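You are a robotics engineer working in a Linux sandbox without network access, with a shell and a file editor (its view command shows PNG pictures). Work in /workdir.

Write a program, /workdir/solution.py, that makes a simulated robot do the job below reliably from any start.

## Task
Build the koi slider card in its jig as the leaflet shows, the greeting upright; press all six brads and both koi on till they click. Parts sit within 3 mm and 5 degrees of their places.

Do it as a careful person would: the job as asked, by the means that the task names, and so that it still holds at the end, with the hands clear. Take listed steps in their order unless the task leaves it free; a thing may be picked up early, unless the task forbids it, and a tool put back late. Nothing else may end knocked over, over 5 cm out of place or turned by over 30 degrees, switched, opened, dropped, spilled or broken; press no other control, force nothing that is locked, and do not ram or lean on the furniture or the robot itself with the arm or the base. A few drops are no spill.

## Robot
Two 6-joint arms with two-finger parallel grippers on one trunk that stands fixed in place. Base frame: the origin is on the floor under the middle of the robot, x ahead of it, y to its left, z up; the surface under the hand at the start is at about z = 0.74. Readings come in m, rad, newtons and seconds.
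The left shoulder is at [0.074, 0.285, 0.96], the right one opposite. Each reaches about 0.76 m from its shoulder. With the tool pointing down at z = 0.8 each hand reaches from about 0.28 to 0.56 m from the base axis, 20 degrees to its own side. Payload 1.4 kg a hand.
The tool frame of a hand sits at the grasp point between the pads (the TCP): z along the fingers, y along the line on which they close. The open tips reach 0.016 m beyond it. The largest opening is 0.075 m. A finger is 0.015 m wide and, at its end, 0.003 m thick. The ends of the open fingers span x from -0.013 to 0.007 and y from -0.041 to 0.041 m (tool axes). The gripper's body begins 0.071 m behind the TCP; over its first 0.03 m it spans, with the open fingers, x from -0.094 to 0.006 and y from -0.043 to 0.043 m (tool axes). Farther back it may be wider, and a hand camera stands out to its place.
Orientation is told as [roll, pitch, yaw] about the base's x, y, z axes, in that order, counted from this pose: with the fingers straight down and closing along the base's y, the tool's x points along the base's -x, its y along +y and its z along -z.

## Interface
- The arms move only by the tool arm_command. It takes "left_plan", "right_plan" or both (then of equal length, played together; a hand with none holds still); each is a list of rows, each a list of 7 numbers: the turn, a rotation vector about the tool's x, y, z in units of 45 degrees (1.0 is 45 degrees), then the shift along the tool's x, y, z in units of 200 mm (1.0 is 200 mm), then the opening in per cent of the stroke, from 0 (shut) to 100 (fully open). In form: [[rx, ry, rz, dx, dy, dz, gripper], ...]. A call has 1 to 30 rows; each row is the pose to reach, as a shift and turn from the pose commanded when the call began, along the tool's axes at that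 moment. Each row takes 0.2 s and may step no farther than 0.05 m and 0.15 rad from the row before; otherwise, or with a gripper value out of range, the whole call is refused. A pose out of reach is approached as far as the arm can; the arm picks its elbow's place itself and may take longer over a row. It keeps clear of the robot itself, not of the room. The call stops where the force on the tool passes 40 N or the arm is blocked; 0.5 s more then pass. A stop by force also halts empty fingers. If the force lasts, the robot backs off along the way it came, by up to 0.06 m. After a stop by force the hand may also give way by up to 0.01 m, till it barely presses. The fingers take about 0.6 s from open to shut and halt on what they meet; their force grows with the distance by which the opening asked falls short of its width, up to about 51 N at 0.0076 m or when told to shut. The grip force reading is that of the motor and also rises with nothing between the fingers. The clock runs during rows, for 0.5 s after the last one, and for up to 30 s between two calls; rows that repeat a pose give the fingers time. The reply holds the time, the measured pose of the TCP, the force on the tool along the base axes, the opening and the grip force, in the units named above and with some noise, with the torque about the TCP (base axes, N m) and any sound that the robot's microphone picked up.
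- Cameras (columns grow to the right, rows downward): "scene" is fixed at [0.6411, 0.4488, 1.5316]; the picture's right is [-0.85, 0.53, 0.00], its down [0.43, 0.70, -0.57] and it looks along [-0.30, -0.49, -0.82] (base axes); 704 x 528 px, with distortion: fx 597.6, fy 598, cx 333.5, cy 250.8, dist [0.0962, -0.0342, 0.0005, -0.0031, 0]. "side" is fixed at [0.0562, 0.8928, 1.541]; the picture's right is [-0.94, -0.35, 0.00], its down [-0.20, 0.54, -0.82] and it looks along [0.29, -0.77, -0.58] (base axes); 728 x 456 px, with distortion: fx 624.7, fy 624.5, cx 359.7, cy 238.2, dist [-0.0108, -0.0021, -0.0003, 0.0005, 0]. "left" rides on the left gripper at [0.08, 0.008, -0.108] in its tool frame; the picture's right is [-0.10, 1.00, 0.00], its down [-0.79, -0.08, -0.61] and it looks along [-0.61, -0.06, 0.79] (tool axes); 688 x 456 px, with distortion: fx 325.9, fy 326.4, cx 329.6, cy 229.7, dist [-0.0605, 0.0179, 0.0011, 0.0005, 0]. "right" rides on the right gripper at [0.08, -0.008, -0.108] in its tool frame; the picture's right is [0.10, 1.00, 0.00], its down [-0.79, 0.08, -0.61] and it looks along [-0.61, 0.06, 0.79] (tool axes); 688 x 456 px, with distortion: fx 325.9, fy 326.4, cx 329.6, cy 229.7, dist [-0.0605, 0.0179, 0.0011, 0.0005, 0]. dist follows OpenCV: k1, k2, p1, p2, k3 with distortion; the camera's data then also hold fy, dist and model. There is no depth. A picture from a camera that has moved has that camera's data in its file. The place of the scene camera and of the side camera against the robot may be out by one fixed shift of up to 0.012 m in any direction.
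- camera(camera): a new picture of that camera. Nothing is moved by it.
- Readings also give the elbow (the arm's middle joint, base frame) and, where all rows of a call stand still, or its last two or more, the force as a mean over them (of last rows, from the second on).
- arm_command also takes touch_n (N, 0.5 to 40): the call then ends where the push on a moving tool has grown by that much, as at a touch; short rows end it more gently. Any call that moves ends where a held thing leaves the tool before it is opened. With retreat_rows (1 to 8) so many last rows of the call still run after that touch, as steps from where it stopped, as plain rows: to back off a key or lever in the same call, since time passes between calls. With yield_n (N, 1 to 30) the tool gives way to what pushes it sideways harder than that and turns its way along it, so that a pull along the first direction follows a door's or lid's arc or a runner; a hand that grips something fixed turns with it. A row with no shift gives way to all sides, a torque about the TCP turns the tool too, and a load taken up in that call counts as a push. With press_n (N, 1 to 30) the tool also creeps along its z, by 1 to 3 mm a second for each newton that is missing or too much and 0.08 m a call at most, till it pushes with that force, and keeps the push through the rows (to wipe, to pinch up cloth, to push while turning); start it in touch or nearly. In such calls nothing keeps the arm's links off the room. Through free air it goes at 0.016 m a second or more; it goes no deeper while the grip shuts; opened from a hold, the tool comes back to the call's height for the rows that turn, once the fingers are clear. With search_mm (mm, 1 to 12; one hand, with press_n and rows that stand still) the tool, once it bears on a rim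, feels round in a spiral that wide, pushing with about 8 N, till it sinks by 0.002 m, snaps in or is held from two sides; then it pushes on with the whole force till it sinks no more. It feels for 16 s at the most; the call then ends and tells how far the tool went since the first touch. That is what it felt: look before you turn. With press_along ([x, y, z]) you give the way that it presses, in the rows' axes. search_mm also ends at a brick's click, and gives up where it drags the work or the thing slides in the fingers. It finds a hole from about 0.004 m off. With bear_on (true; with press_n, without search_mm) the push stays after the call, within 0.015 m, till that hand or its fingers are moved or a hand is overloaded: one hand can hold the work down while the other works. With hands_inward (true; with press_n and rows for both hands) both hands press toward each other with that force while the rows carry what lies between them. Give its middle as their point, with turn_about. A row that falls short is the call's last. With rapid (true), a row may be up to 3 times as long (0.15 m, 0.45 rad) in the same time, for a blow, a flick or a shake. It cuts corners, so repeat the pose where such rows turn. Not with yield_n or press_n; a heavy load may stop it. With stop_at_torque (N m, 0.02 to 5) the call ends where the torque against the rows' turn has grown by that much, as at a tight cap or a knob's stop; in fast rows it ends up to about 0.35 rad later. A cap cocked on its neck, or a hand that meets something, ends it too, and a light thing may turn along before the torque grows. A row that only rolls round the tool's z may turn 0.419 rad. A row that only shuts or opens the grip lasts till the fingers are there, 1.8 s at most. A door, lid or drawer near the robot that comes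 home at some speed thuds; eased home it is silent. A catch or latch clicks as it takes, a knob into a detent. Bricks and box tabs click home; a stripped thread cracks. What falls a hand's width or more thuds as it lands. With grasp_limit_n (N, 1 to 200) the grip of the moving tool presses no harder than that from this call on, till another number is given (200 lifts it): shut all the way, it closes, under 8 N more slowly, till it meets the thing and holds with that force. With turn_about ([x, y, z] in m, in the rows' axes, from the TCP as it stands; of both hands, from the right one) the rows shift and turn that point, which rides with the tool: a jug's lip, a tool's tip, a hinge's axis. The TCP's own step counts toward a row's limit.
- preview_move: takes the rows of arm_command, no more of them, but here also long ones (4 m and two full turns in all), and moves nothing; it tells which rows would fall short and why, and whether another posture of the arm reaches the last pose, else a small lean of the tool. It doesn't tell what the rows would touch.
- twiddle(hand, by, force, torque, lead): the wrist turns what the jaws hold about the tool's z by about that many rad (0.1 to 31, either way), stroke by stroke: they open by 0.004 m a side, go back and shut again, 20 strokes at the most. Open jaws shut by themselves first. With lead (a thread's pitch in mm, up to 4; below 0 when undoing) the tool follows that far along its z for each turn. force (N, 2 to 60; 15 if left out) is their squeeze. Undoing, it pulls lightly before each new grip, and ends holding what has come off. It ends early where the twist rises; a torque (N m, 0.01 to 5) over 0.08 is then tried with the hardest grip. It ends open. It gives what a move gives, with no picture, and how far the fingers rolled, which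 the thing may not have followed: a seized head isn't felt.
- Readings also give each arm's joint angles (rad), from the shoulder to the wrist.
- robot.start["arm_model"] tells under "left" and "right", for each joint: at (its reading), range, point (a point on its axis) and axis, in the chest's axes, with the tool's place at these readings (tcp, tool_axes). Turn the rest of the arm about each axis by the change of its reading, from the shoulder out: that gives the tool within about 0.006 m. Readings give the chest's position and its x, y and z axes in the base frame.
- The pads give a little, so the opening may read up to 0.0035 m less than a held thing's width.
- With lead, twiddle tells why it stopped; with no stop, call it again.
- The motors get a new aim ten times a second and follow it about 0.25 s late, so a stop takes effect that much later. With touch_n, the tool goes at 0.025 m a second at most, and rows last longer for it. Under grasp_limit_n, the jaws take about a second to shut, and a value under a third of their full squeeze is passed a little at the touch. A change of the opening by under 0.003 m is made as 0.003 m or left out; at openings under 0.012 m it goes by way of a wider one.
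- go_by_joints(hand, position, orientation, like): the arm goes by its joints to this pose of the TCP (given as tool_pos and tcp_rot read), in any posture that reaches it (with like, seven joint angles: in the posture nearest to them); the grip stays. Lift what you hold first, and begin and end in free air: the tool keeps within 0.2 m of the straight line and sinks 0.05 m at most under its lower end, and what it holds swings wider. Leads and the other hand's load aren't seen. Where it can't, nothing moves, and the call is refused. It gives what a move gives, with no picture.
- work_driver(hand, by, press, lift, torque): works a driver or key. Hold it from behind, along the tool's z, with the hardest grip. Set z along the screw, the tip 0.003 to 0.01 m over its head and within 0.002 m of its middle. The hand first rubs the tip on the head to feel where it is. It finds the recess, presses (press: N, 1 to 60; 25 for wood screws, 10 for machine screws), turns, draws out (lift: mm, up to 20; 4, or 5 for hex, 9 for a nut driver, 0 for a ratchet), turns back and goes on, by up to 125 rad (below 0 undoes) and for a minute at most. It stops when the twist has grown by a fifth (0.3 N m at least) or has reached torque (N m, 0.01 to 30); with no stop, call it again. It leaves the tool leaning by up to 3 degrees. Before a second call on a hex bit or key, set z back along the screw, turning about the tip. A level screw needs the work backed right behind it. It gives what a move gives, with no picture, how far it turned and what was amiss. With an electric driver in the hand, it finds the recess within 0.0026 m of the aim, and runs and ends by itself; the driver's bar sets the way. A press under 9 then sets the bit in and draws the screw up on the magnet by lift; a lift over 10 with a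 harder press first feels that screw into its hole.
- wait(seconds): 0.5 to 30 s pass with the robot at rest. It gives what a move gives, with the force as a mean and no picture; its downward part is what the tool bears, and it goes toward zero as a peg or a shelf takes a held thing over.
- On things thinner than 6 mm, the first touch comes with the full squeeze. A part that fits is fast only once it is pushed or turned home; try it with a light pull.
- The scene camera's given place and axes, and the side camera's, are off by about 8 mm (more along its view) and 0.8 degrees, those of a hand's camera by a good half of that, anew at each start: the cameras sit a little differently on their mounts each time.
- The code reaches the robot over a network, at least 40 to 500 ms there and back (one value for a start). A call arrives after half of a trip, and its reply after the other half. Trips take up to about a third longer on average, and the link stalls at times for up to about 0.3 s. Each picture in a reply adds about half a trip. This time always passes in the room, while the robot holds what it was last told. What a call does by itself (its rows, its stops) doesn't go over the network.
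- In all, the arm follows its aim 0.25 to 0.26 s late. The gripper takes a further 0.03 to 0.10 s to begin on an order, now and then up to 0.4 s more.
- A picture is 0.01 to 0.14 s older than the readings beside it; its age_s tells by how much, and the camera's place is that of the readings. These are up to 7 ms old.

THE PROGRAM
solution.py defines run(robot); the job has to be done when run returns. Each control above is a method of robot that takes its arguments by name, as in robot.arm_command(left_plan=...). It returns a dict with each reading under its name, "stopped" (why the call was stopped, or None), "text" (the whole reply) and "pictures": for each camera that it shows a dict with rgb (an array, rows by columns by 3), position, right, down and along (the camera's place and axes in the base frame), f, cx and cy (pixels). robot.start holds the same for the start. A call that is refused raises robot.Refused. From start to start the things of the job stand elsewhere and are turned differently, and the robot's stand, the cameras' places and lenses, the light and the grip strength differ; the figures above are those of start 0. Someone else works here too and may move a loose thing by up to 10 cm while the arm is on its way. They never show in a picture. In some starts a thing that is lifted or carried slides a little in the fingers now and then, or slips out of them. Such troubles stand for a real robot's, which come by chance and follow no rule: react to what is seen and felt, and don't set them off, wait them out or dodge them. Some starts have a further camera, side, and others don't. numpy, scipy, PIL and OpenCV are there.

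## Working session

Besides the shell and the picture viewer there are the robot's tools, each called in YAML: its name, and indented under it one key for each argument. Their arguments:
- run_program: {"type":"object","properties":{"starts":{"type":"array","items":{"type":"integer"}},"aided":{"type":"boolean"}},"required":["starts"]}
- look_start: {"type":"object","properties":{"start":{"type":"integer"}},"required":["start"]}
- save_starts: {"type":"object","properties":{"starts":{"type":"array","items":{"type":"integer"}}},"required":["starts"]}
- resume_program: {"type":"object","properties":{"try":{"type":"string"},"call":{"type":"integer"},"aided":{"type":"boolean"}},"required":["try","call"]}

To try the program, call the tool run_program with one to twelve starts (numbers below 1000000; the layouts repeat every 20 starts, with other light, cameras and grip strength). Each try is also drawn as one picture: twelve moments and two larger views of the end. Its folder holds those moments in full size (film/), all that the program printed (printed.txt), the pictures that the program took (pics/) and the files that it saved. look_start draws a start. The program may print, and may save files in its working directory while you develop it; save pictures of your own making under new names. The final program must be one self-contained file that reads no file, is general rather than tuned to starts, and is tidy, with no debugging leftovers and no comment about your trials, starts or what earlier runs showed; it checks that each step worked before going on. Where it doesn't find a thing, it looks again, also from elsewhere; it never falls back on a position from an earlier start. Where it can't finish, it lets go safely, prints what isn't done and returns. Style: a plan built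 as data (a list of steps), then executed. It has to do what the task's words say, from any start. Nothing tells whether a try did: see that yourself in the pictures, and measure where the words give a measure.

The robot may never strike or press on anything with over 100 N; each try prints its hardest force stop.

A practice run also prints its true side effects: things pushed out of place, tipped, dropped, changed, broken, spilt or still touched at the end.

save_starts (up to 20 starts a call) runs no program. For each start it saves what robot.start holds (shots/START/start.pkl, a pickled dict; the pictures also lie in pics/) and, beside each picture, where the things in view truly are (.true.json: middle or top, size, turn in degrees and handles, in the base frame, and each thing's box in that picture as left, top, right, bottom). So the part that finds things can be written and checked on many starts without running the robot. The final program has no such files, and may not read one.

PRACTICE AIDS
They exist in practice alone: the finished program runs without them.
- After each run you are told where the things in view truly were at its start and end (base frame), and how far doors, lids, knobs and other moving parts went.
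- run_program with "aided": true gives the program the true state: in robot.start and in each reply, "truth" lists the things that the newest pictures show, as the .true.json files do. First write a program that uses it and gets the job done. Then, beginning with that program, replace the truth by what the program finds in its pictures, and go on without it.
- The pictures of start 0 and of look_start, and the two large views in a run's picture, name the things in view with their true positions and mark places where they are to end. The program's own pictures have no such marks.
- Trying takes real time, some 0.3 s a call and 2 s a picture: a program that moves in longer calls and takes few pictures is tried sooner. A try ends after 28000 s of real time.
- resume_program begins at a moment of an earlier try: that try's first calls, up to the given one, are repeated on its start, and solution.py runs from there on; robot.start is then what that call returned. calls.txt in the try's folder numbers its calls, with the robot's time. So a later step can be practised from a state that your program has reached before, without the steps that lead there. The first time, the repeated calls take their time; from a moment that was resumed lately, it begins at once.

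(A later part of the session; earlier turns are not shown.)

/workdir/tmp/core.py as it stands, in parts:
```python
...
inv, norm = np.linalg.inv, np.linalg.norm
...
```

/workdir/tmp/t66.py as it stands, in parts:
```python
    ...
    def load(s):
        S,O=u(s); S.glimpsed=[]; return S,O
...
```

run_program:
  starts: [327,328,329,330,331,332,333,334,335,336,339,342]

```text
start 327: the program ran to its end; ended at 1574 s after 931 calls; force stops 0; side effects: none; picture: runs/063_start327/film.png
truly, at the start (base frame, m): black spacer strip middle [0.559, -0.25, 0.761], turned -90.0 degrees; black spacer strip middle [0.511, -0.25, 0.761], turned -90.0 degrees; black spacer strip middle [0.463, -0.25, 0.761], turned -90.0 degrees; mint green inked band middle [0.472, 0.24, 0.76], turned -90.0 degrees; teal inked band middle [0.397, 0.24, 0.76], turned -90.0 degrees; blue inked band middle [0.547, 0.24, 0.76], turned -90.0 degrees; greeting banner middle [0.327, 0.24, 0.76], turned -90.0 degrees; lily pad middle [0.327, -0.195, 0.76], turned -90.0 degrees; white slider middle [0.376, -0.004, 0.755], turned -80.0 degrees; lily pad middle [0.327, -0.295, 0.76], turned -90.0 degrees; white slider middle [0.371, 0.116, 0.755], turned 54.0 degrees; orange koi middle [0.397, -0.192, 0.761], turned -90.0 degrees; orange koi middle [0.397, -0.292, 0.761], turned -90.0 degrees; gold brad middle [0.26, 0.156, 0.745], turned 17.0 degrees; gold brad middle [0.265, -0.024, 0.745], turned 124.0 degrees; gold brad middle [0.268, 0.365, 0.745], turned 74.0 degrees
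truly, at the end (base frame, m): black spacer strip middle [0.443, -0.005, 0.754], turned -90.0 degrees; black spacer strip middle [0.532, -0.004, 0.754], turned -90.0 degrees; black spacer strip middle [0.487, -0.005, 0.754], turned -90.0 degrees; mint green inked band middle [0.532, -0.005, 0.757], turned -90.0 degrees; teal inked band middle [0.488, -0.005, 0.757], turned -90.0 degrees; blue inked band middle [0.443, -0.005, 0.757], turned -90.0 degrees; greeting banner middle [0.443, -0.005, 0.76], turned -90.0 degrees; lily pad middle [0.532, 0.069, 0.76], turned -90.0 degrees; white slider middle [0.51, -0.003, 0.758], turned -50.0 degrees; lily pad middle [0.532, -0.078, 0.76], turned -91.0 degrees; white slider middle [0.465, -0.004, 0.758], turned 145.0 degrees; orange koi middle [0.465, -0.001, 0.764], turned -90.0 degrees; orange koi middle [0.51, -0.001, 0.764], turned -90.0 degrees; gold brad middle [0.443, -0.079, 0.768], turned 174.0 degrees; gold brad middle [0.443, 0.069, 0.768], turned 139.0 degrees; gold brad middle [0.531, 0.069, 0.768], turned 179.0 degrees

start 328: the program ran to its end; ended at 1485 s after 864 calls; force stops 0; side effects: none; picture: runs/063_start328/film.png
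truly, at the start (base frame, m): black spacer strip middle [0.609, -0.25, 0.761], turned -90.0 degrees; black spacer strip middle [0.561, -0.25, 0.761], turned -90.0 degrees; black spacer strip middle [0.513, -0.25, 0.761], turned -90.0 degrees; mint green inked band middle [0.522, 0.24, 0.76], turned -90.0 degrees; teal inked band middle [0.447, 0.24, 0.76], turned -90.0 degrees; blue inked band middle [0.597, 0.24, 0.76], turned -90.0 degrees; greeting banner middle [0.377, 0.24, 0.76], turned -90.0 degrees; lily pad middle [0.377, -0.195, 0.76], turned -90.0 degrees; white slider middle [0.42, 0.035, 0.755], turned -90.0 degrees; lily pad middle [0.377, -0.295, 0.76], turned -90.0 degrees; white slider middle [0.435, 0.082, 0.755], turned 39.0 degrees; orange koi middle [0.447, -0.192, 0.761], turned -90.0 degrees; orange koi middle [0.447, -0.292, 0.761], turned -90.0 degrees; gold brad middle [0.372, 0.009, 0.754], turned 165.0 degrees; gold brad middle [0.34, 0.217, 0.754], turned -29.0 degrees; gold brad middle [0.331, -0.104, 0.754], turned 149.0 degrees
truly, at the end (base frame, m): black spacer strip middle [0.493, -0.005, 0.754], turned -90.0 degrees; black spacer strip middle [0.538, -0.006, 0.754], turned -90.0 degrees; black spacer strip middle [0.582, -0.005, 0.754], turned -90.0 degrees; mint green inked band middle [0.582, -0.006, 0.757], turned -90.0 degrees; teal inked band middle [0.537, -0.005, 0.757], turned -90.0 degrees; blue inked band middle [0.492, -0.005, 0.757], turned -90.0 degrees; greeting banner middle [0.492, -0.005, 0.76], turned -90.0 degrees; lily pad middle [0.581, 0.069, 0.76], turned -90.0 degrees; white slider middle [0.559, -0.006, 0.758], turned -123.0 degrees; lily pad middle [0.581, -0.079, 0.76], turned -91.0 degrees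; white slider middle [0.514, -0.006, 0.758], turned 23.0 degrees; orange koi middle [0.514, -0.003, 0.764], turned -91.0 degrees; orange koi middle [0.559, -0.003, 0.764], turned -89.0 degrees; gold brad middle [0.581, 0.069, 0.768], turned 179.0 degrees; gold brad middle [0.537, 0.069, 0.765], turned -89.0 degrees; gold brad middle [0.581, -0.079, 0.768], turned -62.0 degrees

start 329: the program ran to its end; ended at 1741 s after 967 calls; force stops 0; side effects: none; picture: runs/063_start329/film.png
truly, at the start (base frame, m): black spacer strip middle [0.609, -0.1, 0.761], turned -90.0 degrees; black spacer strip middle [0.561, -0.1, 0.761], turned -90.0 degrees; black spacer strip middle [0.513, -0.1, 0.761], turned -90.0 degrees; mint green inked band middle [0.522, 0.39, 0.76], turned -90.0 degrees; teal inked band middle [0.447, 0.39, 0.76], turned -90.0 degrees; blue inked band middle [0.597, 0.39, 0.76], turned -90.0 degrees; greeting banner middle [0.377, 0.39, 0.76], turned -90.0 degrees; lily pad middle [0.377, -0.045, 0.76], turned -90.0 degrees; white slider middle [0.437, 0.223, 0.755], turned 17.0 degrees; lily pad middle [0.377, -0.145, 0.76], turned -90.0 degrees; white slider middle [0.42, 0.105, 0.755], turned -90.0 degrees; orange koi middle [0.447, -0.042, 0.761], turned -90.0 degrees; orange koi middle [0.447, -0.142, 0.761], turned -90.0 degrees; gold brad middle [0.318, 0.266, 0.749], turned 120.0 degrees; gold brad middle [0.379, 0.175, 0.754], turned 165.0 degrees; gold brad middle [0.33, -0.071, 0.754], turned -134.0 degrees
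truly, at the end (base frame, m): black spacer strip middle [0.493, 0.144, 0.754], turned -90.0 degrees; black spacer strip middle [0.537, 0.145, 0.754], turned -90.0 degrees; black spacer strip middle [0.582, 0.145, 0.754], turned -90.0 degrees; mint green inked band middle [0.581, 0.144, 0.757], turned -90.0 degrees; teal inked band middle [0.537, 0.145, 0.757], turned -90.0 degrees; blue inked band middle [0.493, 0.145, 0.757], turned -90.0 degrees; greeting banner middle [0.493, 0.145, 0.76], turned -90.0 degrees; lily pad middle [0.581, 0.22, 0.76], turned -89.0 degrees; white slider middle [0.514, 0.145, 0.758], turned 62.0 degrees; lily pad middle [0.581, 0.071, 0.76], turned -90.0 degrees; white slider middle [0.558, 0.147, 0.758], turned 30.0 degrees; orange koi middle [0.558, 0.149, 0.764], turned -92.0 degrees; orange koi middle [0.514, 0.147, 0.764], turned -89.0 degrees; gold brad middle [0.493, 0.071, 0.768], turned 164.0 degrees; gold brad middle [0.581, 0.219, 0.768], turned -74.0 degrees; gold brad middle [0.581, 0.071, 0.768], turned -74.0 degrees

start 330: the program ran to its end; ended at 1774 s after 878 calls; force stops 0; side effects: none; picture: runs/063_start330/film.png
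truly, at the start (base frame, m): black spacer strip middle [0.609, -0.15, 0.761], turned -90.0 degrees; black spacer strip middle [0.561, -0.15, 0.761], turned -90.0 degrees; black spacer strip middle [0.513, -0.15, 0.761], turned -90.0 degrees; mint green inked band middle [0.522, 0.34, 0.76], turned -90.0 degrees; teal inked band middle [0.447, 0.34, 0.76], turned -90.0 degrees; blue inked band middle [0.597, 0.34, 0.76], turned -90.0 degrees; greeting banner middle [0.377, 0.34, 0.76], turned -90.0 degrees; lily pad middle [0.377, -0.095, 0.76], turned -90.0 degrees; white slider middle [0.471, 0.217, 0.755], turned 87.0 degrees; lily pad middle [0.377, -0.195, 0.76], turned -90.0 degrees; white slider middle [0.424, 0.2, 0.755], turned 141.0 degrees; orange koi middle [0.447, -0.092, 0.761], turned -90.0 degrees; orange koi middle [0.447, -0.192, 0.761], turned -90.0 degrees; gold brad middle [0.312, 0.013, 0.745], turned 26.0 degrees; gold brad middle [0.441, 0.015, 0.754], turned 126.0 degrees; gold brad middle [0.328, 0.3, 0.754], turned 139.0 degrees
truly, at the end (base frame, m): black spacer strip middle [0.538, 0.095, 0.754], turned -90.0 degrees; black spacer strip middle [0.581, 0.095, 0.754], turned -90.0 degrees; black spacer strip middle [0.492, 0.095, 0.754], turned -90.0 degrees; mint green inked band middle [0.581, 0.095, 0.757], turned -90.0 degrees; teal inked band middle [0.537, 0.094, 0.757], turned -90.0 degrees; blue inked band middle [0.493, 0.094, 0.757], turned -90.0 degrees; greeting banner middle [0.492, 0.094, 0.76], turned -90.0 degrees; lily pad middle [0.582, 0.168, 0.76], turned -91.0 degrees; white slider middle [0.513, 0.094, 0.758], turned 178.0 degrees; lily pad middle [0.582, 0.021, 0.76], turned -90.0 degrees; white slider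 middle [0.56, 0.094, 0.758], turned -172.0 degrees; orange koi middle [0.56, 0.097, 0.764], turned -90.0 degrees; orange koi middle [0.513, 0.097, 0.764], turned -92.0 degrees; gold brad middle [0.537, 0.169, 0.765], turned 100.0 degrees; gold brad middle [0.537, 0.021, 0.765], turned -10.0 degrees; gold brad middle [0.581, 0.169, 0.768], turned -100.0 degrees

start 331: the program ran to its end; ended at 1469 s after 902 calls; force stops 0; side effects: none; picture: runs/063_start331/film.png
truly, at the start (base frame, m): black spacer strip middle [0.609, -0.3, 0.761], turned -90.0 degrees; black spacer strip middle [0.561, -0.3, 0.761], turned -90.0 degrees; black spacer strip middle [0.513, -0.3, 0.761], turned -90.0 degrees; mint green inked band middle [0.522, 0.19, 0.76], turned -90.0 degrees; teal inked band middle [0.447, 0.19, 0.76], turned -90.0 degrees; blue inked band middle [0.597, 0.19, 0.76], turned -90.0 degrees; greeting banner middle [0.377, 0.19, 0.76], turned -90.0 degrees; lily pad middle [0.377, -0.245, 0.76], turned -90.0 degrees; white slider middle [0.42, -0.015, 0.755], turned -90.0 degrees; lily pad middle [0.377, -0.345, 0.76], turned -90.0 degrees; white slider middle [0.423, -0.125, 0.755], turned 96.0 degrees; orange koi middle [0.447, -0.242, 0.761], turned -90.0 degrees; orange koi middle [0.447, -0.342, 0.761], turned -90.0 degrees; gold brad middle [0.364, 0.031, 0.754], turned 139.0 degrees; gold brad middle [0.369, -0.198, 0.754], turned 54.0 degrees; gold brad middle [0.329, 0.06, 0.754], turned 67.0 degrees
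truly, at the end (base frame, m): black spacer strip middle [0.493, -0.054, 0.754], turned -90.0 degrees; black spacer strip middle [0.538, -0.054, 0.754], turned -90.0 degrees; black spacer strip middle [0.582, -0.055, 0.754], turned -90.0 degrees; mint green inked band middle [0.582, -0.055, 0.757], turned -90.0 degrees; teal inked band middle [0.538, -0.055, 0.757], turned -90.0 degrees; blue inked band middle [0.494, -0.055, 0.757], turned -90.0 degrees; greeting banner middle [0.494, -0.055, 0.76], turned -90.0 degrees; lily pad middle [0.582, 0.019, 0.76], turned -100.0 degrees; white slider middle [0.516, -0.054, 0.758], turned 87.0 degrees; lily pad middle [0.581, -0.129, 0.76], turned -89.0 degrees; white slider middle [0.559, -0.055, 0.758], turned -100.0 degrees; orange koi middle [0.559, -0.052, 0.764], turned -89.0 degrees; orange koi middle [0.516, -0.051, 0.764], turned -90.0 degrees; gold brad middle [0.582, 0.019, 0.768], turned 125.0 degrees; gold brad middle [0.582, -0.129, 0.768], turned 174.0 degrees; gold brad middle [0.538, -0.129, 0.765], turned 141.0 degrees
lay slider in the near lane: the slider does not sit right

start 332: the program ran to its end; ended at 1707 s after 978 calls; force stops 0; side effects: none; picture: runs/063_start332/film.png
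truly, at the start (base frame, m): black spacer strip middle [0.559, -0.2, 0.761], turned -90.0 degrees; black spacer strip middle [0.511, -0.2, 0.761], turned -90.0 degrees; black spacer strip middle [0.463, -0.2, 0.761], turned -90.0 degrees; mint green inked band middle [0.472, 0.29, 0.76], turned -90.0 degrees; teal inked band middle [0.397, 0.29, 0.76], turned -90.0 degrees; blue inked band middle [0.547, 0.29, 0.76], turned -90.0 degrees; greeting banner middle [0.327, 0.29, 0.76], turned -90.0 degrees; lily pad middle [0.327, -0.145, 0.76], turned -90.0 degrees; white slider middle [0.391, 0.158, 0.755], turned 1.0 degrees; lily pad middle [0.327, -0.245, 0.76], turned -90.0 degrees; white slider middle [0.371, 0.117, 0.755], turned 75.0 degrees; orange koi middle [0.397, -0.142, 0.761], turned -90.0 degrees; orange koi middle [0.397, -0.242, 0.761], turned -90.0 degrees; gold brad middle [0.295, -0.015, 0.754], turned -146.0 degrees; gold brad middle [0.266, -0.169, 0.745], turned 38.0 degrees; gold brad middle [0.282, -0.063, 0.754], turned 31.0 degrees
truly, at the end (base frame, m): black spacer strip middle [0.443, 0.044, 0.754], turned -90.0 degrees; black spacer strip middle [0.532, 0.045, 0.754], turned -90.0 degrees; black spacer strip middle [0.488, 0.046, 0.754], turned -90.0 degrees; mint green inked band middle [0.532, 0.045, 0.757], turned -90.0 degrees; teal inked band middle [0.488, 0.046, 0.757], turned -90.0 degrees; blue inked band middle [0.444, 0.044, 0.757], turned -90.0 degrees; greeting banner middle [0.443, 0.045, 0.76], turned -90.0 degrees; lily pad middle [0.532, 0.119, 0.76], turned -91.0 degrees; white slider middle [0.51, 0.045, 0.758], turned -102.0 degrees; lily pad middle [0.532, -0.029, 0.76], turned -90.0 degrees; white slider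 middle [0.465, 0.045, 0.758], turned 16.0 degrees; orange koi middle [0.465, 0.048, 0.764], turned -91.0 degrees; orange koi middle [0.509, 0.047, 0.764], turned -88.0 degrees; gold brad middle [0.531, 0.119, 0.768], turned 155.0 degrees; gold brad middle [0.487, -0.029, 0.765], turned -172.0 degrees; gold brad middle [0.487, 0.119, 0.765], turned 46.0 degrees

start 333: the program ran to its end; ended at 1778 s after 873 calls; force stops 0; side effects: none; picture: runs/063_start333/film.png
truly, at the start (base frame, m): black spacer strip middle [0.559, -0.1, 0.761], turned -90.0 degrees; black spacer strip middle [0.511, -0.1, 0.761], turned -90.0 degrees; black spacer strip middle [0.463, -0.1, 0.761], turned -90.0 degrees; mint green inked band middle [0.472, 0.39, 0.76], turned -90.0 degrees; teal inked band middle [0.397, 0.39, 0.76], turned -90.0 degrees; blue inked band middle [0.547, 0.39, 0.76], turned -90.0 degrees; greeting banner middle [0.327, 0.39, 0.76], turned -90.0 degrees; lily pad middle [0.327, -0.045, 0.76], turned -90.0 degrees; white slider middle [0.37, 0.185, 0.755], turned -90.0 degrees; lily pad middle [0.327, -0.145, 0.76], turned -90.0 degrees; white slider middle [0.375, 0.236, 0.755], turned 152.0 degrees; orange koi middle [0.397, -0.042, 0.761], turned -90.0 degrees; orange koi middle [0.397, -0.142, 0.761], turned -90.0 degrees; gold brad middle [0.6, 0.329, 0.745], turned 76.0 degrees; gold brad middle [0.311, 0.035, 0.754], turned -46.0 degrees; gold brad middle [0.358, -0.085, 0.754], turned 174.0 degrees
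truly, at the end (base frame, m): black spacer strip middle [0.442, 0.145, 0.754], turned -90.0 degrees; black spacer strip middle [0.487, 0.145, 0.754], turned -90.0 degrees; black spacer strip middle [0.531, 0.145, 0.754], turned -90.0 degrees; mint green inked band middle [0.531, 0.145, 0.757], turned -89.0 degrees; teal inked band middle [0.486, 0.145, 0.757], turned -90.0 degrees; blue inked band middle [0.443, 0.145, 0.757], turned -90.0 degrees; greeting banner middle [0.442, 0.145, 0.76], turned -90.0 degrees; lily pad middle [0.53, 0.22, 0.76], turned -90.0 degrees; white slider middle [0.509, 0.146, 0.758], turned -29.0 degrees; lily pad middle [0.532, 0.071, 0.76], turned -99.0 degrees; white slider middle [0.464, 0.146, 0.758], turned 151.0 degrees; orange koi middle [0.509, 0.149, 0.764], turned -91.0 degrees; orange koi middle [0.464, 0.149, 0.764], turned -91.0 degrees; gold brad middle [0.443, 0.219, 0.768], turned 61.0 degrees; gold brad middle [0.531, 0.219, 0.768], turned 59.0 degrees; gold brad middle [0.487, 0.219, 0.765], turned 129.0 degrees

start 334: the program ran to its end; ended at 1489 s after 898 calls; force stops 0; side effects: none; picture: runs/063_start334/film.png
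truly, at the start (base frame, m): black spacer strip middle [0.509, -0.3, 0.761], turned -90.0 degrees; black spacer strip middle [0.461, -0.3, 0.761], turned -90.0 degrees; black spacer strip middle [0.413, -0.3, 0.761], turned -90.0 degrees; mint green inked band middle [0.422, 0.19, 0.76], turned -90.0 degrees; teal inked band middle [0.347, 0.19, 0.76], turned -90.0 degrees; blue inked band middle [0.497, 0.19, 0.76], turned -90.0 degrees; greeting banner middle [0.277, 0.19, 0.76], turned -90.0 degrees; lily pad middle [0.277, -0.245, 0.76], turned -90.0 degrees; white slider middle [0.336, 0.022, 0.755], turned -60.0 degrees; lily pad middle [0.277, -0.345, 0.76], turned -90.0 degrees; white slider middle [0.32, -0.095, 0.755], turned -90.0 degrees; orange koi middle [0.347, -0.242, 0.761], turned -90.0 degrees; orange koi middle [0.347, -0.342, 0.761], turned -90.0 degrees; gold brad middle [0.205, 0.003, 0.745], turned 17.0 degrees; gold brad middle [0.229, -0.061, 0.754], turned -74.0 degrees; gold brad middle [0.33, -0.179, 0.754], turned 6.0 degrees
truly, at the end (base frame, m): black spacer strip middle [0.393, -0.054, 0.754], turned -90.0 degrees; black spacer strip middle [0.436, -0.054, 0.754], turned -90.0 degrees; black spacer strip middle [0.48, -0.055, 0.754], turned -90.0 degrees; mint green inked band middle [0.48, -0.055, 0.757], turned -90.0 degrees; teal inked band middle [0.436, -0.055, 0.757], turned -90.0 degrees; blue inked band middle [0.393, -0.055, 0.757], turned -90.0 degrees; greeting banner middle [0.393, -0.055, 0.76], turned -90.0 degrees; lily pad middle [0.48, 0.02, 0.76], turned -89.0 degrees; white slider middle [0.459, -0.055, 0.758], turned -15.0 degrees; lily pad middle [0.48, -0.128, 0.76], turned -90.0 degrees; white slider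 middle [0.415, -0.053, 0.758], turned -104.0 degrees; orange koi middle [0.415, -0.051, 0.764], turned -91.0 degrees; orange koi middle [0.459, -0.052, 0.764], turned -90.0 degrees; gold brad middle [0.393, -0.129, 0.768], turned 29.0 degrees; gold brad middle [0.393, 0.019, 0.768], turned -162.0 degrees; gold brad middle [0.481, -0.129, 0.768], turned 8.0 degrees
press brad on the near right pin: the brad is not where it was

start 335: the program ran to its end; ended at 1510 s after 856 calls; force stops 0; side effects: none; picture: runs/063_start335/film.png
truly, at the start (base frame, m): black spacer strip middle [0.509, -0.3, 0.761], turned -90.0 degrees; black spacer strip middle [0.461, -0.3, 0.761], turned -90.0 degrees; black spacer strip middle [0.413, -0.3, 0.761], turned -90.0 degrees; mint green inked band middle [0.422, 0.19, 0.76], turned -90.0 degrees; teal inked band middle [0.347, 0.19, 0.76], turned -90.0 degrees; blue inked band middle [0.497, 0.19, 0.76], turned -90.0 degrees; greeting banner middle [0.277, 0.19, 0.76], turned -90.0 degrees; lily pad middle [0.277, -0.245, 0.76], turned -90.0 degrees; white slider middle [0.334, 0.027, 0.755], turned -177.0 degrees; lily pad middle [0.277, -0.345, 0.76], turned -90.0 degrees; white slider middle [0.337, -0.072, 0.755], turned 94.0 degrees; orange koi middle [0.347, -0.242, 0.761], turned -90.0 degrees; orange koi middle [0.347, -0.342, 0.761], turned -90.0 degrees; gold brad middle [0.306, 0.064, 0.754], turned 4.0 degrees; gold brad middle [0.3, -0.014, 0.754], turned 149.0 degrees; gold brad middle [0.211, -0.046, 0.747], turned 91.0 degrees
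truly, at the end (base frame, m): black spacer strip middle [0.393, -0.054, 0.754], turned -90.0 degrees; black spacer strip middle [0.437, -0.054, 0.754], turned -90.0 degrees; black spacer strip middle [0.481, -0.054, 0.754], turned -90.0 degrees; mint green inked band middle [0.481, -0.054, 0.757], turned -90.0 degrees; teal inked band middle [0.437, -0.054, 0.757], turned -90.0 degrees; blue inked band middle [0.393, -0.055, 0.757], turned -90.0 degrees; greeting banner middle [0.393, -0.055, 0.76], turned -90.0 degrees; lily pad middle [0.481, -0.128, 0.76], turned -90.0 degrees; white slider middle [0.416, -0.054, 0.758], turned 169.0 degrees; lily pad middle [0.481, 0.02, 0.76], turned -90.0 degrees; white slider middle [0.458, -0.053, 0.758], turned 93.0 degrees; orange koi middle [0.416, -0.051, 0.764], turned -89.0 degrees; orange koi middle [0.458, -0.051, 0.764], turned -90.0 degrees; gold brad middle [0.481, 0.02, 0.768], turned -85.0 degrees; gold brad middle [0.437, 0.02, 0.765], turned -151.0 degrees; gold brad middle [0.393, -0.128, 0.768], turned -41.0 degrees

start 336: the program ran to its end; ended at 1649 s after 852 calls; force stops 0; side effects: none; picture: runs/063_start336/film.png
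truly, at the start (base frame, m): black spacer strip middle [0.609, -0.2, 0.761], turned -90.0 degrees; black spacer strip middle [0.561, -0.2, 0.761], turned -90.0 degrees; black spacer strip middle [0.513, -0.2, 0.761], turned -90.0 degrees; mint green inked band middle [0.522, 0.29, 0.76], turned -90.0 degrees; teal inked band middle [0.447, 0.29, 0.76], turned -90.0 degrees; blue inked band middle [0.597, 0.29, 0.76], turned -90.0 degrees; greeting banner middle [0.377, 0.29, 0.76], turned -90.0 degrees; lily pad middle [0.377, -0.145, 0.76], turned -90.0 degrees; white slider middle [0.431, 0.137, 0.755], turned 4.0 degrees; lily pad middle [0.377, -0.245, 0.76], turned -90.0 degrees; white slider middle [0.42, 0.005, 0.755], turned -90.0 degrees; orange koi middle [0.447, -0.142, 0.761], turned -90.0 degrees; orange koi middle [0.447, -0.242, 0.761], turned -90.0 degrees; gold brad middle [0.382, 0.008, 0.754], turned 173.0 degrees; gold brad middle [0.428, -0.06, 0.754], turned -146.0 degrees; gold brad middle [0.599, -0.081, 0.754], turned 172.0 degrees
truly, at the end (base frame, m): black spacer strip middle [0.493, 0.045, 0.754], turned -90.0 degrees; black spacer strip middle [0.538, 0.045, 0.754], turned -90.0 degrees; black spacer strip middle [0.582, 0.045, 0.754], turned -90.0 degrees; mint green inked band middle [0.581, 0.045, 0.757], turned -90.0 degrees; teal inked band middle [0.538, 0.045, 0.757], turned -90.0 degrees; blue inked band middle [0.494, 0.045, 0.757], turned -90.0 degrees; greeting banner middle [0.493, 0.045, 0.76], turned -90.0 degrees; lily pad middle [0.582, 0.119, 0.76], turned -90.0 degrees; white slider middle [0.561, 0.046, 0.758], turned -163.0 degrees; lily pad middle [0.581, -0.029, 0.76], turned -95.0 degrees; white slider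 middle [0.515, 0.046, 0.758], turned -44.0 degrees; orange koi middle [0.515, 0.049, 0.764], turned -91.0 degrees; orange koi middle [0.561, 0.048, 0.764], turned -91.0 degrees; gold brad middle [0.538, 0.119, 0.765], turned 94.0 degrees; gold brad middle [0.581, -0.029, 0.768], turned -146.0 degrees; gold brad middle [0.493, -0.029, 0.768], turned -172.0 degrees

start 339: the program ran to its end; ended at 1777 s after 1202 calls; force stops 0; side effects: none; picture: runs/063_start339/film.png
truly, at the start (base frame, m): black spacer strip middle [0.559, -0.15, 0.761], turned -90.0 degrees; black spacer strip middle [0.511, -0.15, 0.761], turned -90.0 degrees; black spacer strip middle [0.463, -0.15, 0.761], turned -90.0 degrees; mint green inked band middle [0.472, 0.34, 0.76], turned -90.0 degrees; teal inked band middle [0.397, 0.34, 0.76], turned -90.0 degrees; blue inked band middle [0.547, 0.34, 0.76], turned -90.0 degrees; greeting banner middle [0.327, 0.34, 0.76], turned -90.0 degrees; lily pad middle [0.327, -0.095, 0.76], turned -90.0 degrees; white slider middle [0.378, 0.154, 0.755], turned 34.0 degrees; lily pad middle [0.327, -0.195, 0.76], turned -90.0 degrees; white slider middle [0.392, 0.201, 0.755], turned -176.0 degrees; orange koi middle [0.397, -0.092, 0.761], turned -90.0 degrees; orange koi middle [0.397, -0.192, 0.761], turned -90.0 degrees; gold brad middle [0.284, 0.241, 0.754], turned -124.0 degrees; gold brad middle [0.256, 0.092, 0.745], turned -47.0 degrees; gold brad middle [0.58, 0.048, 0.754], turned -46.0 degrees
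truly, at the end (base frame, m): black spacer strip middle [0.444, 0.095, 0.754], turned -90.0 degrees; black spacer strip middle [0.488, 0.094, 0.754], turned -90.0 degrees; black spacer strip middle [0.532, 0.094, 0.754], turned -90.0 degrees; mint green inked band middle [0.532, 0.094, 0.757], turned -90.0 degrees; teal inked band middle [0.488, 0.095, 0.757], turned -90.0 degrees; blue inked band middle [0.444, 0.094, 0.757], turned -90.0 degrees; greeting banner middle [0.444, 0.094, 0.76], turned -90.0 degrees; lily pad middle [0.532, 0.168, 0.76], turned -90.0 degrees; white slider middle [0.465, 0.095, 0.758], turned 65.0 degrees; lily pad middle [0.532, 0.021, 0.76], turned -90.0 degrees; white slider middle [0.51, 0.094, 0.758], turned 77.0 degrees; orange koi middle [0.51, 0.096, 0.764], turned -91.0 degrees; orange koi middle [0.465, 0.097, 0.764], turned -90.0 degrees; gold brad middle [0.532, 0.169, 0.768], turned -34.0 degrees; gold brad middle [0.444, 0.021, 0.768], turned -26.0 degrees; gold brad middle [0.444, 0.169, 0.768], turned -32.0 degrees
press brad on the near right pin: the brad does not click
press brad on the near right pin: the brad is not where it was

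start 342: the program ran to its end; ended at 1371 s after 888 calls; force stops 0; side effects: none; picture: runs/063_start342/film.png
truly, at the start (base frame, m): black spacer strip middle [0.459, -0.3, 0.761], turned -90.0 degrees; black spacer strip middle [0.411, -0.3, 0.761], turned -90.0 degrees; black spacer strip middle [0.363, -0.3, 0.761], turned -90.0 degrees; mint green inked band middle [0.372, 0.19, 0.76], turned -90.0 degrees; teal inked band middle [0.297, 0.19, 0.76], turned -90.0 degrees; blue inked band middle [0.447, 0.19, 0.76], turned -90.0 degrees; greeting banner middle [0.227, 0.19, 0.76], turned -90.0 degrees; lily pad middle [0.227, -0.245, 0.76], turned -90.0 degrees; white slider middle [0.27, 0.017, 0.755], turned 124.0 degrees; lily pad middle [0.227, -0.345, 0.76], turned -90.0 degrees; white slider middle [0.27, -0.095, 0.755], turned -90.0 degrees; orange koi middle [0.297, -0.242, 0.761], turned -90.0 degrees; orange koi middle [0.297, -0.342, 0.761], turned -90.0 degrees; gold brad middle [0.169, -0.03, 0.745], turned -104.0 degrees; gold brad middle [0.221, -0.101, 0.754], turned 60.0 degrees; gold brad middle [0.247, -0.392, 0.754], turned -69.0 degrees
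truly, at the end (base frame, m): black spacer strip middle [0.343, -0.055, 0.754], turned -90.0 degrees; black spacer strip middle [0.387, -0.054, 0.754], turned -90.0 degrees; black spacer strip middle [0.431, -0.054, 0.754], turned -90.0 degrees; mint green inked band middle [0.431, -0.055, 0.757], turned -90.0 degrees; teal inked band middle [0.388, -0.054, 0.757], turned -90.0 degrees; blue inked band middle [0.343, -0.054, 0.757], turned -90.0 degrees; greeting banner middle [0.343, -0.054, 0.76], turned -90.0 degrees; lily pad middle [0.431, -0.128, 0.76], turned -92.0 degrees; white slider middle [0.364, -0.053, 0.758], turned 96.0 degrees; lily pad middle [0.431, 0.02, 0.76], turned -90.0 degrees; white slider middle [0.408, -0.053, 0.758], turned -104.0 degrees; orange koi middle [0.364, -0.051, 0.764], turned -91.0 degrees; orange koi middle [0.408, -0.051, 0.764], turned -90.0 degrees; gold brad middle [0.343, -0.128, 0.768], turned -133.0 degrees; gold brad middle [0.343, 0.02, 0.768], turned 28.0 degrees; gold brad middle [0.387, -0.128, 0.765], turned 45.0 degrees
press brad on the near right pin: the right arm was stopped (out of reach)
```

```bash
cd /workdir; python3 - <<'E'
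from PIL import Image, ImageDraw
import glob,os
o=Image.new('RGB',(4*458,3*304))
for i,d in enumerate(sorted(glob.glob('runs/063_start*'))):
    fs=sorted(glob.glob(d+'/pics/*.png'),key=lambda f:int(os.path.basename(f).split('_')[0]))
    import json
    f=min(fs[-3:],key=lambda f:json.load(open(f[:-4]+'.json'))['along'][2])
    im=Image.open(f).convert('RGB').resize((458,304)); ImageDraw.Draw(im).text((4,4),d[-3:],fill=(255,255,0))
    o.paste(im,((i%4)*458,(i//4)*304))
o.save('tmp/ends063.png')
E
ls tmp/*lil* tmp/*leaf* 2>/dev/null
```

```text
(no output)
```

View /workdir/tmp/ends063.png

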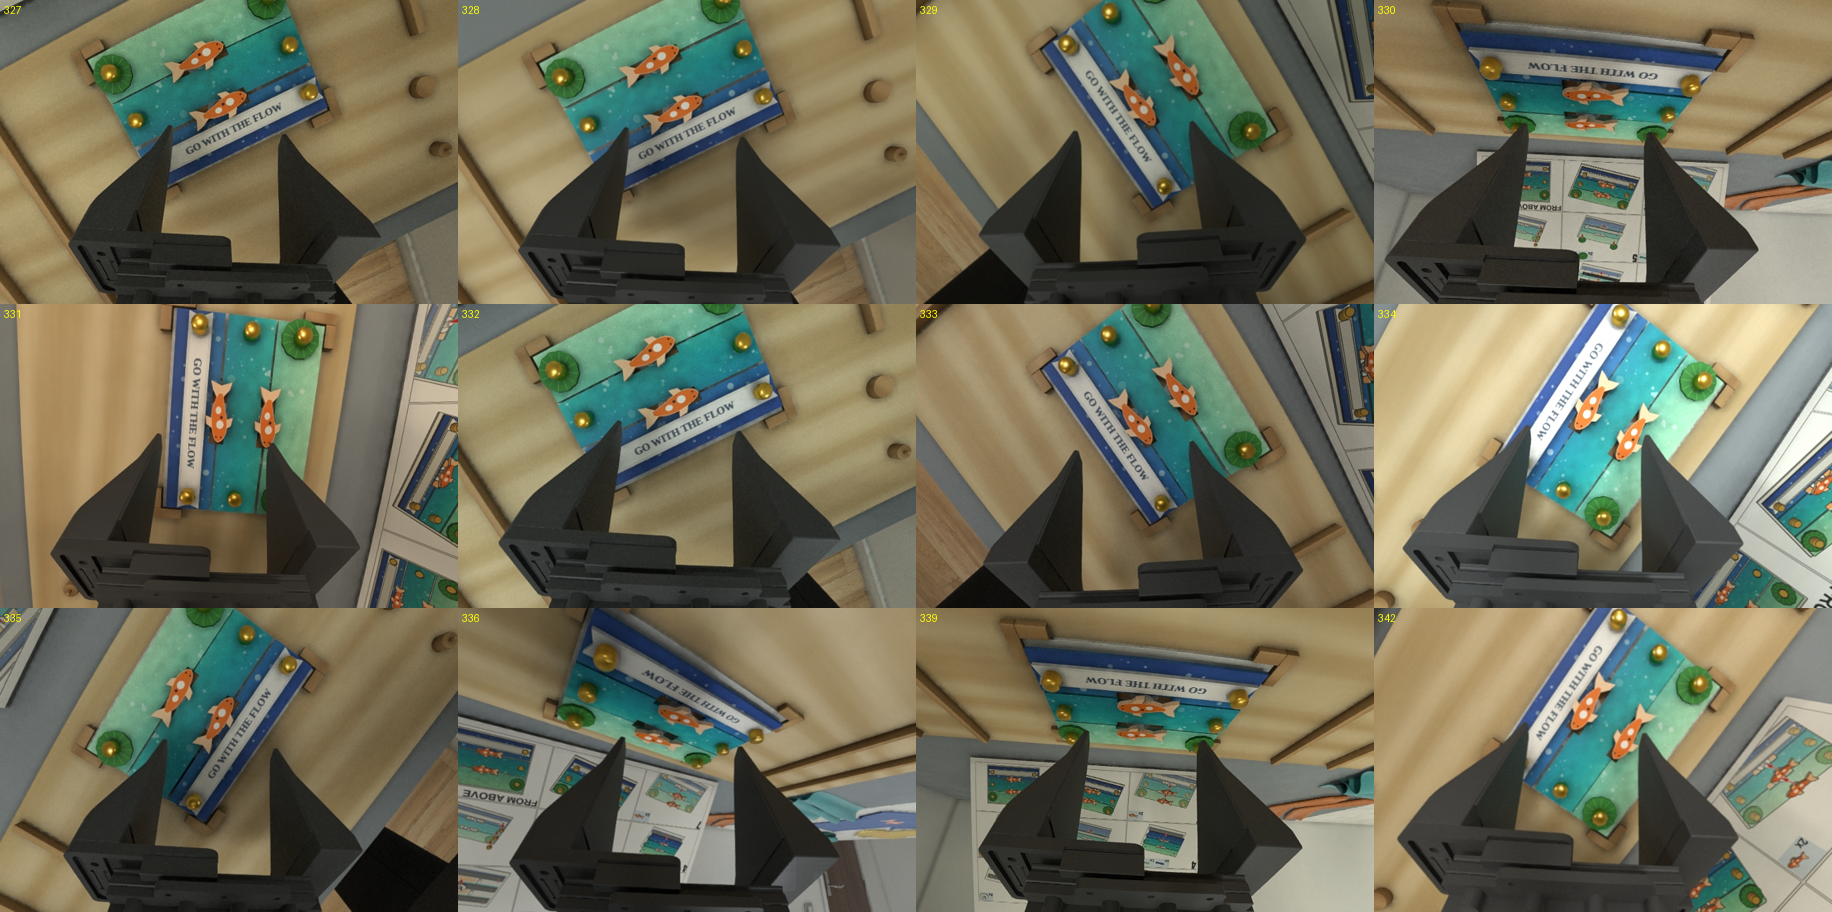

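```bash
cd /workdir; python3 - <<'E'
import glob,os,json,numpy as np,cv2
from PIL import Image, ImageDraw
# the nearest, most head-on pictures of the lily pads on their stands, warped flat
def warp(f,c,half=24,z=0.762,n=280):
    p=json.load(open(f[:-4]+'.json')); rgb=np.array(Image.open(f).convert('RGB'))
    g=np.linspace(half,-half,n)/1000; X,Y=np.meshgrid(g,g,indexing='ij')
    P=np.c_[X.ravel()+c[0],Y.ravel()+c[1],np.full(X.size,z)]
    Q=(P-np.array(p['position']))@np.array([p['right'],p['down'],p['along']]).T
    K=np.array([[p['f'],0,p['cx']],[0,p.get('fy',p['f']),p['cy']],[0,0,1]])
    uv=cv2.projectPoints(Q,np.zeros(3),np.zeros(3),K,np.array(p['dist'],float))[0].reshape(n,n,2).astype(np.float32)
    return cv2.remap(rgb,uv[...,0],uv[...,1],cv2.INTER_CUBIC)
tiles=[]
for d,c in (('063_start334',(0.277,-0.245)),('063_start334',(0.277,-0.345)),('063_start331',(0.377,-0.245)),('063_start332',(0.327,-0.145)),('063_start335',(0.277,-0.345))):
    fs=[f for f in glob.glob(f'runs/{d}/pics/*.png') if 'scene' not in f and 'side' not in f and int(os.path.basename(f).split('_')[0])<520]
    def dist(f):
        p=json.load(open(f[:-4]+'.json')); v=np.array([*c,0.762])-p['position']; 
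        return np.linalg.norm(v)+(0 if v@p['along']/np.linalg.norm(v)>0.9 else 1)
    fs.sort(key=dist)
    for f in fs[:2]:
        im=warp(f,c,40); g=(im[...,1].astype(int)-im[...,0]>25)&(im[...,1].astype(int)-im[...,2]>25)
        if g.sum()>500:
            i,j=np.argwhere(g).mean(0); c2=(c[0]+(140-i)*0.08/280,c[1]+(140-j)*0.08/280); im=warp(f,c2)
        tiles.append(im)
o=np.vstack([np.hstack(tiles[0::2]),np.hstack(tiles[1::2])]); Image.fromarray(np.clip(o*1.25,0,255).astype(np.uint8)).save('tmp/lilies.png')
E
```

```text
(no output)
```

View /workdir/tmp/lilies.png

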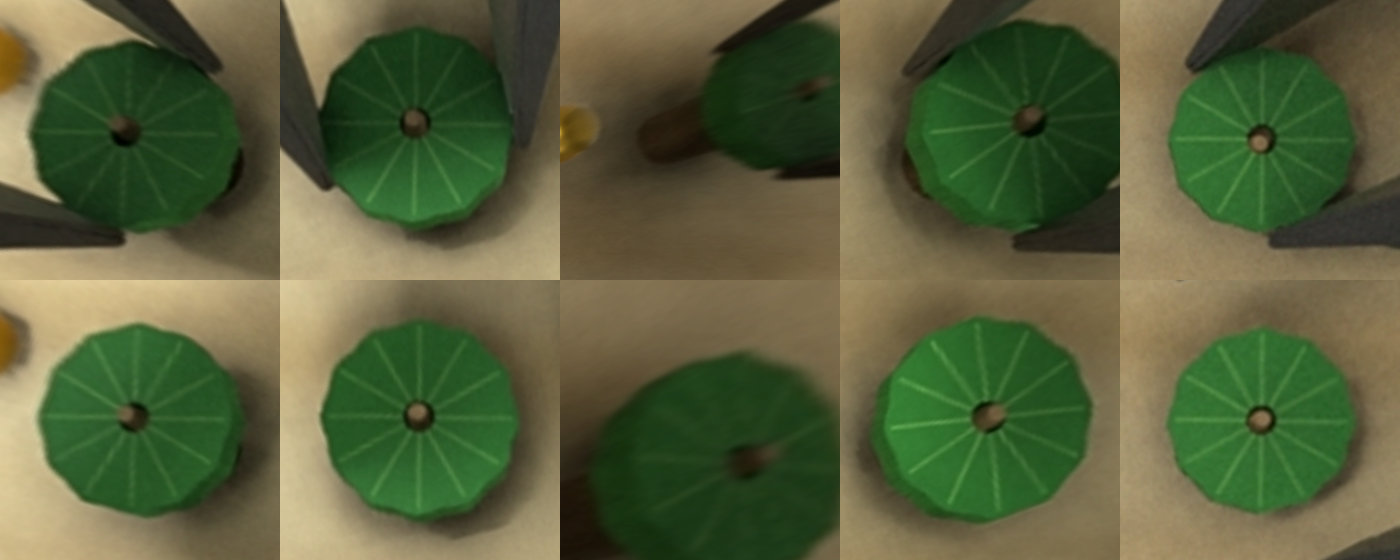

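```bash
cd /workdir; cat src/c_view.py | sed -n 1,200p
```

```text
# ---------------------------------------------------------------- pictures

def colour_gap(a, b):
    """How far apart two colours are, squared; brightness counts for less than hue."""
    d = np.log(a + 12) - np.log(b + 12)
    mean = d.mean(-1)
    return ((d - mean[..., None]) ** 2).sum(-1) / 0.16 ** 2 + (mean / 0.5) ** 2


def warmth(colours):
    """Gold mirrors its surroundings and lies in its own shadow: only this ratio sets it off."""
    return np.log((colours[..., 0] + 4) / (colours[..., 2] + 4))


def stencil(solids, names, yaw, grain, half):
    """A turned shape from above: each cell holds the number of its colour among the names."""
    cells = np.zeros((2 * half + 1,) * 2, np.uint8)
    for corners, colour in sorted(solids, key=lambda solid: solid[0][:, 2].max()):
        if colour in names:
            flat = (put(frame(vector=(0, 0, yaw)), corners)[:, :2] / grain + half) * 16
            cv2.fillConvexPoly(cells, cv2.convexHull(flat.astype(np.int32)), names.index(colour) + 1, shift=4)
    return cells


@dataclass
class Fit:
    pose: np.ndarray
    information: np.ndarray
    seen: int
    support: float

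    @property
    def worth(self):
        return self.support * self.seen / (self.seen + 5)


class View:
    """A picture, freed of distortion, with its camera's pose in the board's frame."""
    MARGIN, NEAR = 20, 15
    INDEPENDENT = 50             # neighbouring edge points err alike: no more than so many count

    def __init__(self, picture):
        self.focal = np.array([picture['f'], picture.get('fy', picture['f'])])
        self.centre = np.array([picture['cx'], picture['cy']]) + self.MARGIN
        lens = np.diag([*self.focal, 1.0])
        ideal = lens.copy()
        lens[:2, 2], ideal[:2, 2] = self.centre - self.MARGIN, self.centre
        rows, columns = picture['rgb'].shape[:2]
        u, v = cv2.initUndistortRectifyMap(
            lens, np.array(picture.get('dist', [0] * 5), float), None, ideal,
            (columns + 2 * self.MARGIN, rows + 2 * self.MARGIN), cv2.CV_32FC1)
        smooth = cv2.GaussianBlur(picture['rgb'].astype(np.float32), (0, 0), 0.7)
        self.image = cv2.remap(smooth, u, v, cv2.INTER_CUBIC, borderMode=cv2.BORDER_REPLICATE).clip(0)
        self.hidden = (u < 1) | (v < 1) | (u > columns - 2) | (v > rows - 2)
        self.pose = frame(np.array(picture['position']) * 1000, Rotation.from_matrix(
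            np.array([picture['right'], picture['down'], picture['along']]).T).as_rotvec())

    def pixels(self, local):
        return local[..., :2] / np.maximum(local[..., 2:], 1) * self.focal + self.centre

    def project(self, points):
        return self.pixels(put(inv(self.pose), points))

    def sample(self, layer, pixels, mode=cv2.INTER_NEAREST):
        pixels = pixels.astype(np.float32)
        return cv2.remap(layer, pixels[..., 0], pixels[..., 1], mode, borderMode=cv2.BORDER_REPLICATE)

    def outline(self, local):
        """The corners on the outline of a convex solid, all in the camera's frame."""
        front = local[:, 2] > self.NEAR
        if not front.any():
            return local[:0]
        if not front.all():
            a, b = local[front][:, None], local[~front][None]
            cut = a + (b - a) * (a[..., 2:] - self.NEAR) / (a[..., 2:] - b[..., 2:])
            local = np.vstack([local[front], cut.reshape(-1, 3)])
        return local[cv2.convexHull(self.pixels(local).astype(np.float32), returnPoints=False)[:, 0]]

    def draw(self, things):
        """The number of the solid that each pixel should show, and these solids, lowest first."""
        solids = [(corners, colour, thing) for thing in things for corners, colour in thing.solids]
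        solids.sort(key=lambda solid: solid[2].layer(solid[0]))
        numbers, drawn, to_camera = np.zeros(self.hidden.shape, np.uint8), [], inv(self.pose)
        for corners, colour, thing in solids:
            outline = self.outline(put(to_camera @ thing.pose, corners))
            if len(outline) > 2:
                drawn.append((outline, colour, thing))
                cv2.fillConvexPoly(numbers, (self.pixels(outline) * 16).astype(np.int32), len(drawn), shift=4)
        colours = np.array([COLOURS['any']] + [COLOURS[solid[1]] for solid in drawn], np.float32)
        return numbers, drawn, colours

    def hide(self, thing):
        self.hidden |= cv2.dilate(self.draw([thing])[0], np.ones((5, 5))) > 0

    def balance(self, things):
        """Scales the colours so that the board has its known colour."""
        numbers, _, colours = self.draw(things)
        wood = (colours == COLOURS['wood']).all(1)[numbers] & ~self.hidden
        if wood.sum() > 3000:
            self.image *= np.float32(COLOURS['wood']) / np.median(self.image[wood], 0)

    def edges(self, things, wanted):
        """Points on the visible outlines of the wanted things, their normals and the colours within and without."""
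        numbers, drawn, colours = self.draw(things)
        points, normals, own = [np.zeros((0, 3))], [np.zeros((0, 2))], []
        for number, (a, _, thing) in enumerate(drawn, 1):
            if thing in wanted:
                b = np.roll(a, -1, 0)
                length = norm(b - a, axis=1)
                counts = length / np.clip(length / 8, 1 if len(wanted) == 1 else 2, 5)
                ends = np.cumsum(counts)
                at = np.arange(0.5, ends[-1])
                k = np.searchsorted(ends, at)
                points.append(b[k] - (b - a)[k] * ((ends[k] - at) / counts[k])[:, None])
                along = (self.pixels(b) - self.pixels(a))[k]
                normals.append(along[:, ::-1] * (1, -1) / norm(along, axis=1)[:, None])
                own += [number] * len(k)
        points, normals, own = np.vstack(points), np.vstack(normals), np.array(own, int)
        if not len(own):
            return points, normals, points, points
        probes = self.pixels(points)[:, None] + normals[:, None] * np.array([-3, -1.5, 2, 3.5])[:, None]
        there = self.sample(numbers, probes)
        inner, outer = colours[own], colours[there[:, 2]]
        plain = there[:, 2] == there[:, 3]
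        keep = ((there[:, 0] == own) & (there[:, 1] == own) & (there[:, 2:].max(1) < own)
                & (plain | (len(wanted) == 1)) & (colour_gap(inner, outer) > 1.5) & (norm(points, axis=1) < 520)
                & ~self.sample(self.hidden.view(np.uint8), probes).any(1))
        outer[~plain] = COLOURS['any']
        return put(self.pose, points[keep]), normals[keep], inner[keep], outer[keep]

    def seek(self, pixels, normals, inner, outer, reach):
        """How far along its normal each edge lies in the picture; nan where there is none."""
        along = np.arange(-reach - 3, reach + 3.01, 0.5)
        profile = self.sample(self.image, pixels[:, None] + normals[:, None] * along[:, None],
                              cv2.INTER_CUBIC).clip(0)
        unit = inner / norm(inner, axis=1)[:, None]
        hue = outer - unit * (outer * unit).sum(1)[:, None]
        by_hue = (norm(hue, axis=1) > 25) & (np.minimum(inner.sum(1), outer.sum(1)) > 200)
        shadowed = profile[:, abs(along - 1) < 3].sum(2).min(1) < 0.55 * np.minimum(inner.sum(1), outer.sum(1))
        hue -= 0.2 * unit * (norm(hue, axis=1) * shadowed)[:, None]
        way = np.where(by_hue[:, None], hue, outer - inner)
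        change, along = (profile[:, 2:] - profile[:, :-2])[:, 4:-4], along[5:-5]
        known = [(side != COLOURS['any']).any(1)[:, None] for side in (inner, outer)]
        way = way / (norm(way, axis=1)[:, None] + 1e-6)
        slope = np.where(known[0] & known[1], np.einsum('ijk,ik->ij', change, way), norm(change, axis=2))
        unlike = (colour_gap(profile[:, :-10], inner[:, None]) * known[0]
                  + colour_gap(profile[:, 10:], outer[:, None]) * known[1])
        gold = (inner == COLOURS['gold']).all(1)
        warm = warmth(profile[gold]).clip(None, 1.45)
        slope[gold] = 60 * (warm[:, :-2] - warm[:, 2:])[:, 4:-4]
        unlike[gold] = 40 * ((1.1 - warm[:, :-10]).clip(0) ** 2 + (warm[:, 10:] - 0.9).clip(0) ** 2)
        score = slope * np.exp(-0.15 * unlike - 0.5 * (along / reach) ** 2)
        peak = (slope[:, 1:-1] >= slope[:, :-2]) & (slope[:, 1:-1] > slope[:, 2:])
        k, i = (score[:, 1:-1] * peak).argmax(1) + 1, np.arange(len(pixels))
        before, at, after = slope[i, k - 1], slope[i, k], slope[i, k + 1]
        offset = along[k] + 0.25 * (before - after) / np.minimum(before - 2 * at + after, -1e-6)
        return np.where(peak[i, k - 1] & (score[i, k] > 2), offset, np.nan)

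    def fit(self, things, wanted, mover, doubt, reaches, prior=None):
        """Moves the mover (a thing or this view) till the wanted things' edges match the picture."""
        prior = mover.pose if prior is None else prior
        weight, sign = inv(doubt), -1 if mover is self else 1
        fit = Fit(mover.pose, np.zeros((6, 6)), 0, 0.0)
        for reach in reaches:
            points, normals, inner, outer = self.edges(things, wanted)
            if len(points) < 6:
                return Fit(mover.pose, np.zeros((6, 6)), len(points), 0.0)
            pixels = self.project(points)
            offset = self.seek(pixels, normals, inner, outer, reach)
            found = ~np.isnan(offset)
            normals, goal = normals[found], (pixels + normals * offset[:, None])[found]
            own = put(inv(mover.pose), points[found])
            for scale in np.geomspace(reach / 2, max(reach / 6, 0.5), 5):
                where = points[found] if mover is self else put(mover.pose, own)
                local = put(inv(self.pose), where)
                error = ((self.pixels(local) - goal) * normals).sum(1)
                flat = normals * self.focal / local[:, 2:]
                slope = np.c_[flat, -(flat * local[:, :2]).sum(1) / local[:, 2]] @ self.pose[:3, :3].T
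                slope = sign * np.c_[slope, np.cross(where - mover.pose[:3, 3], slope)]
                trust = 1 / (1 + (error / scale) ** 2) / (2 * scale) ** 2 / (1 + len(error) / self.INDEPENDENT)
                # Blur may swell or shrink an outline as a whole; that tells nothing of the pose.
                weighted = (slope - trust @ slope / (trust.sum() + 3)).T * trust
                information = weighted @ slope
                step = np.linalg.solve(information + weight, weight @ gap(mover.pose, prior) - weighted @ error)
                mover.pose = moved(mover.pose, step)
            matched = np.abs(error) < 1.2 * np.maximum(1, 120 / local[:, 2])
            fit = Fit(mover.pose, information, len(points), matched.sum() / len(points))
        return fit

    def shows_brad(self, pose):
        core = put(pose, lathe([(4, 3), (4, 8)]))
        return (warmth(self.sample(self.image, self.project(core)[None])) > 1).mean() > 0.3

    def shows_hole(self, pose):
        """Whether the top of a brad that seems to stand is an even face round a dark hole."""
        middles = np.array(list(itertools.product(np.arange(-3, 3.1, 0.5), repeat=2)))[:, None]

        def light(*radii):
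            points = put(pose, np.insert(middles + np.vstack([ring(radius) for radius in radii]), 2, BRAD_TOP, 2))
```

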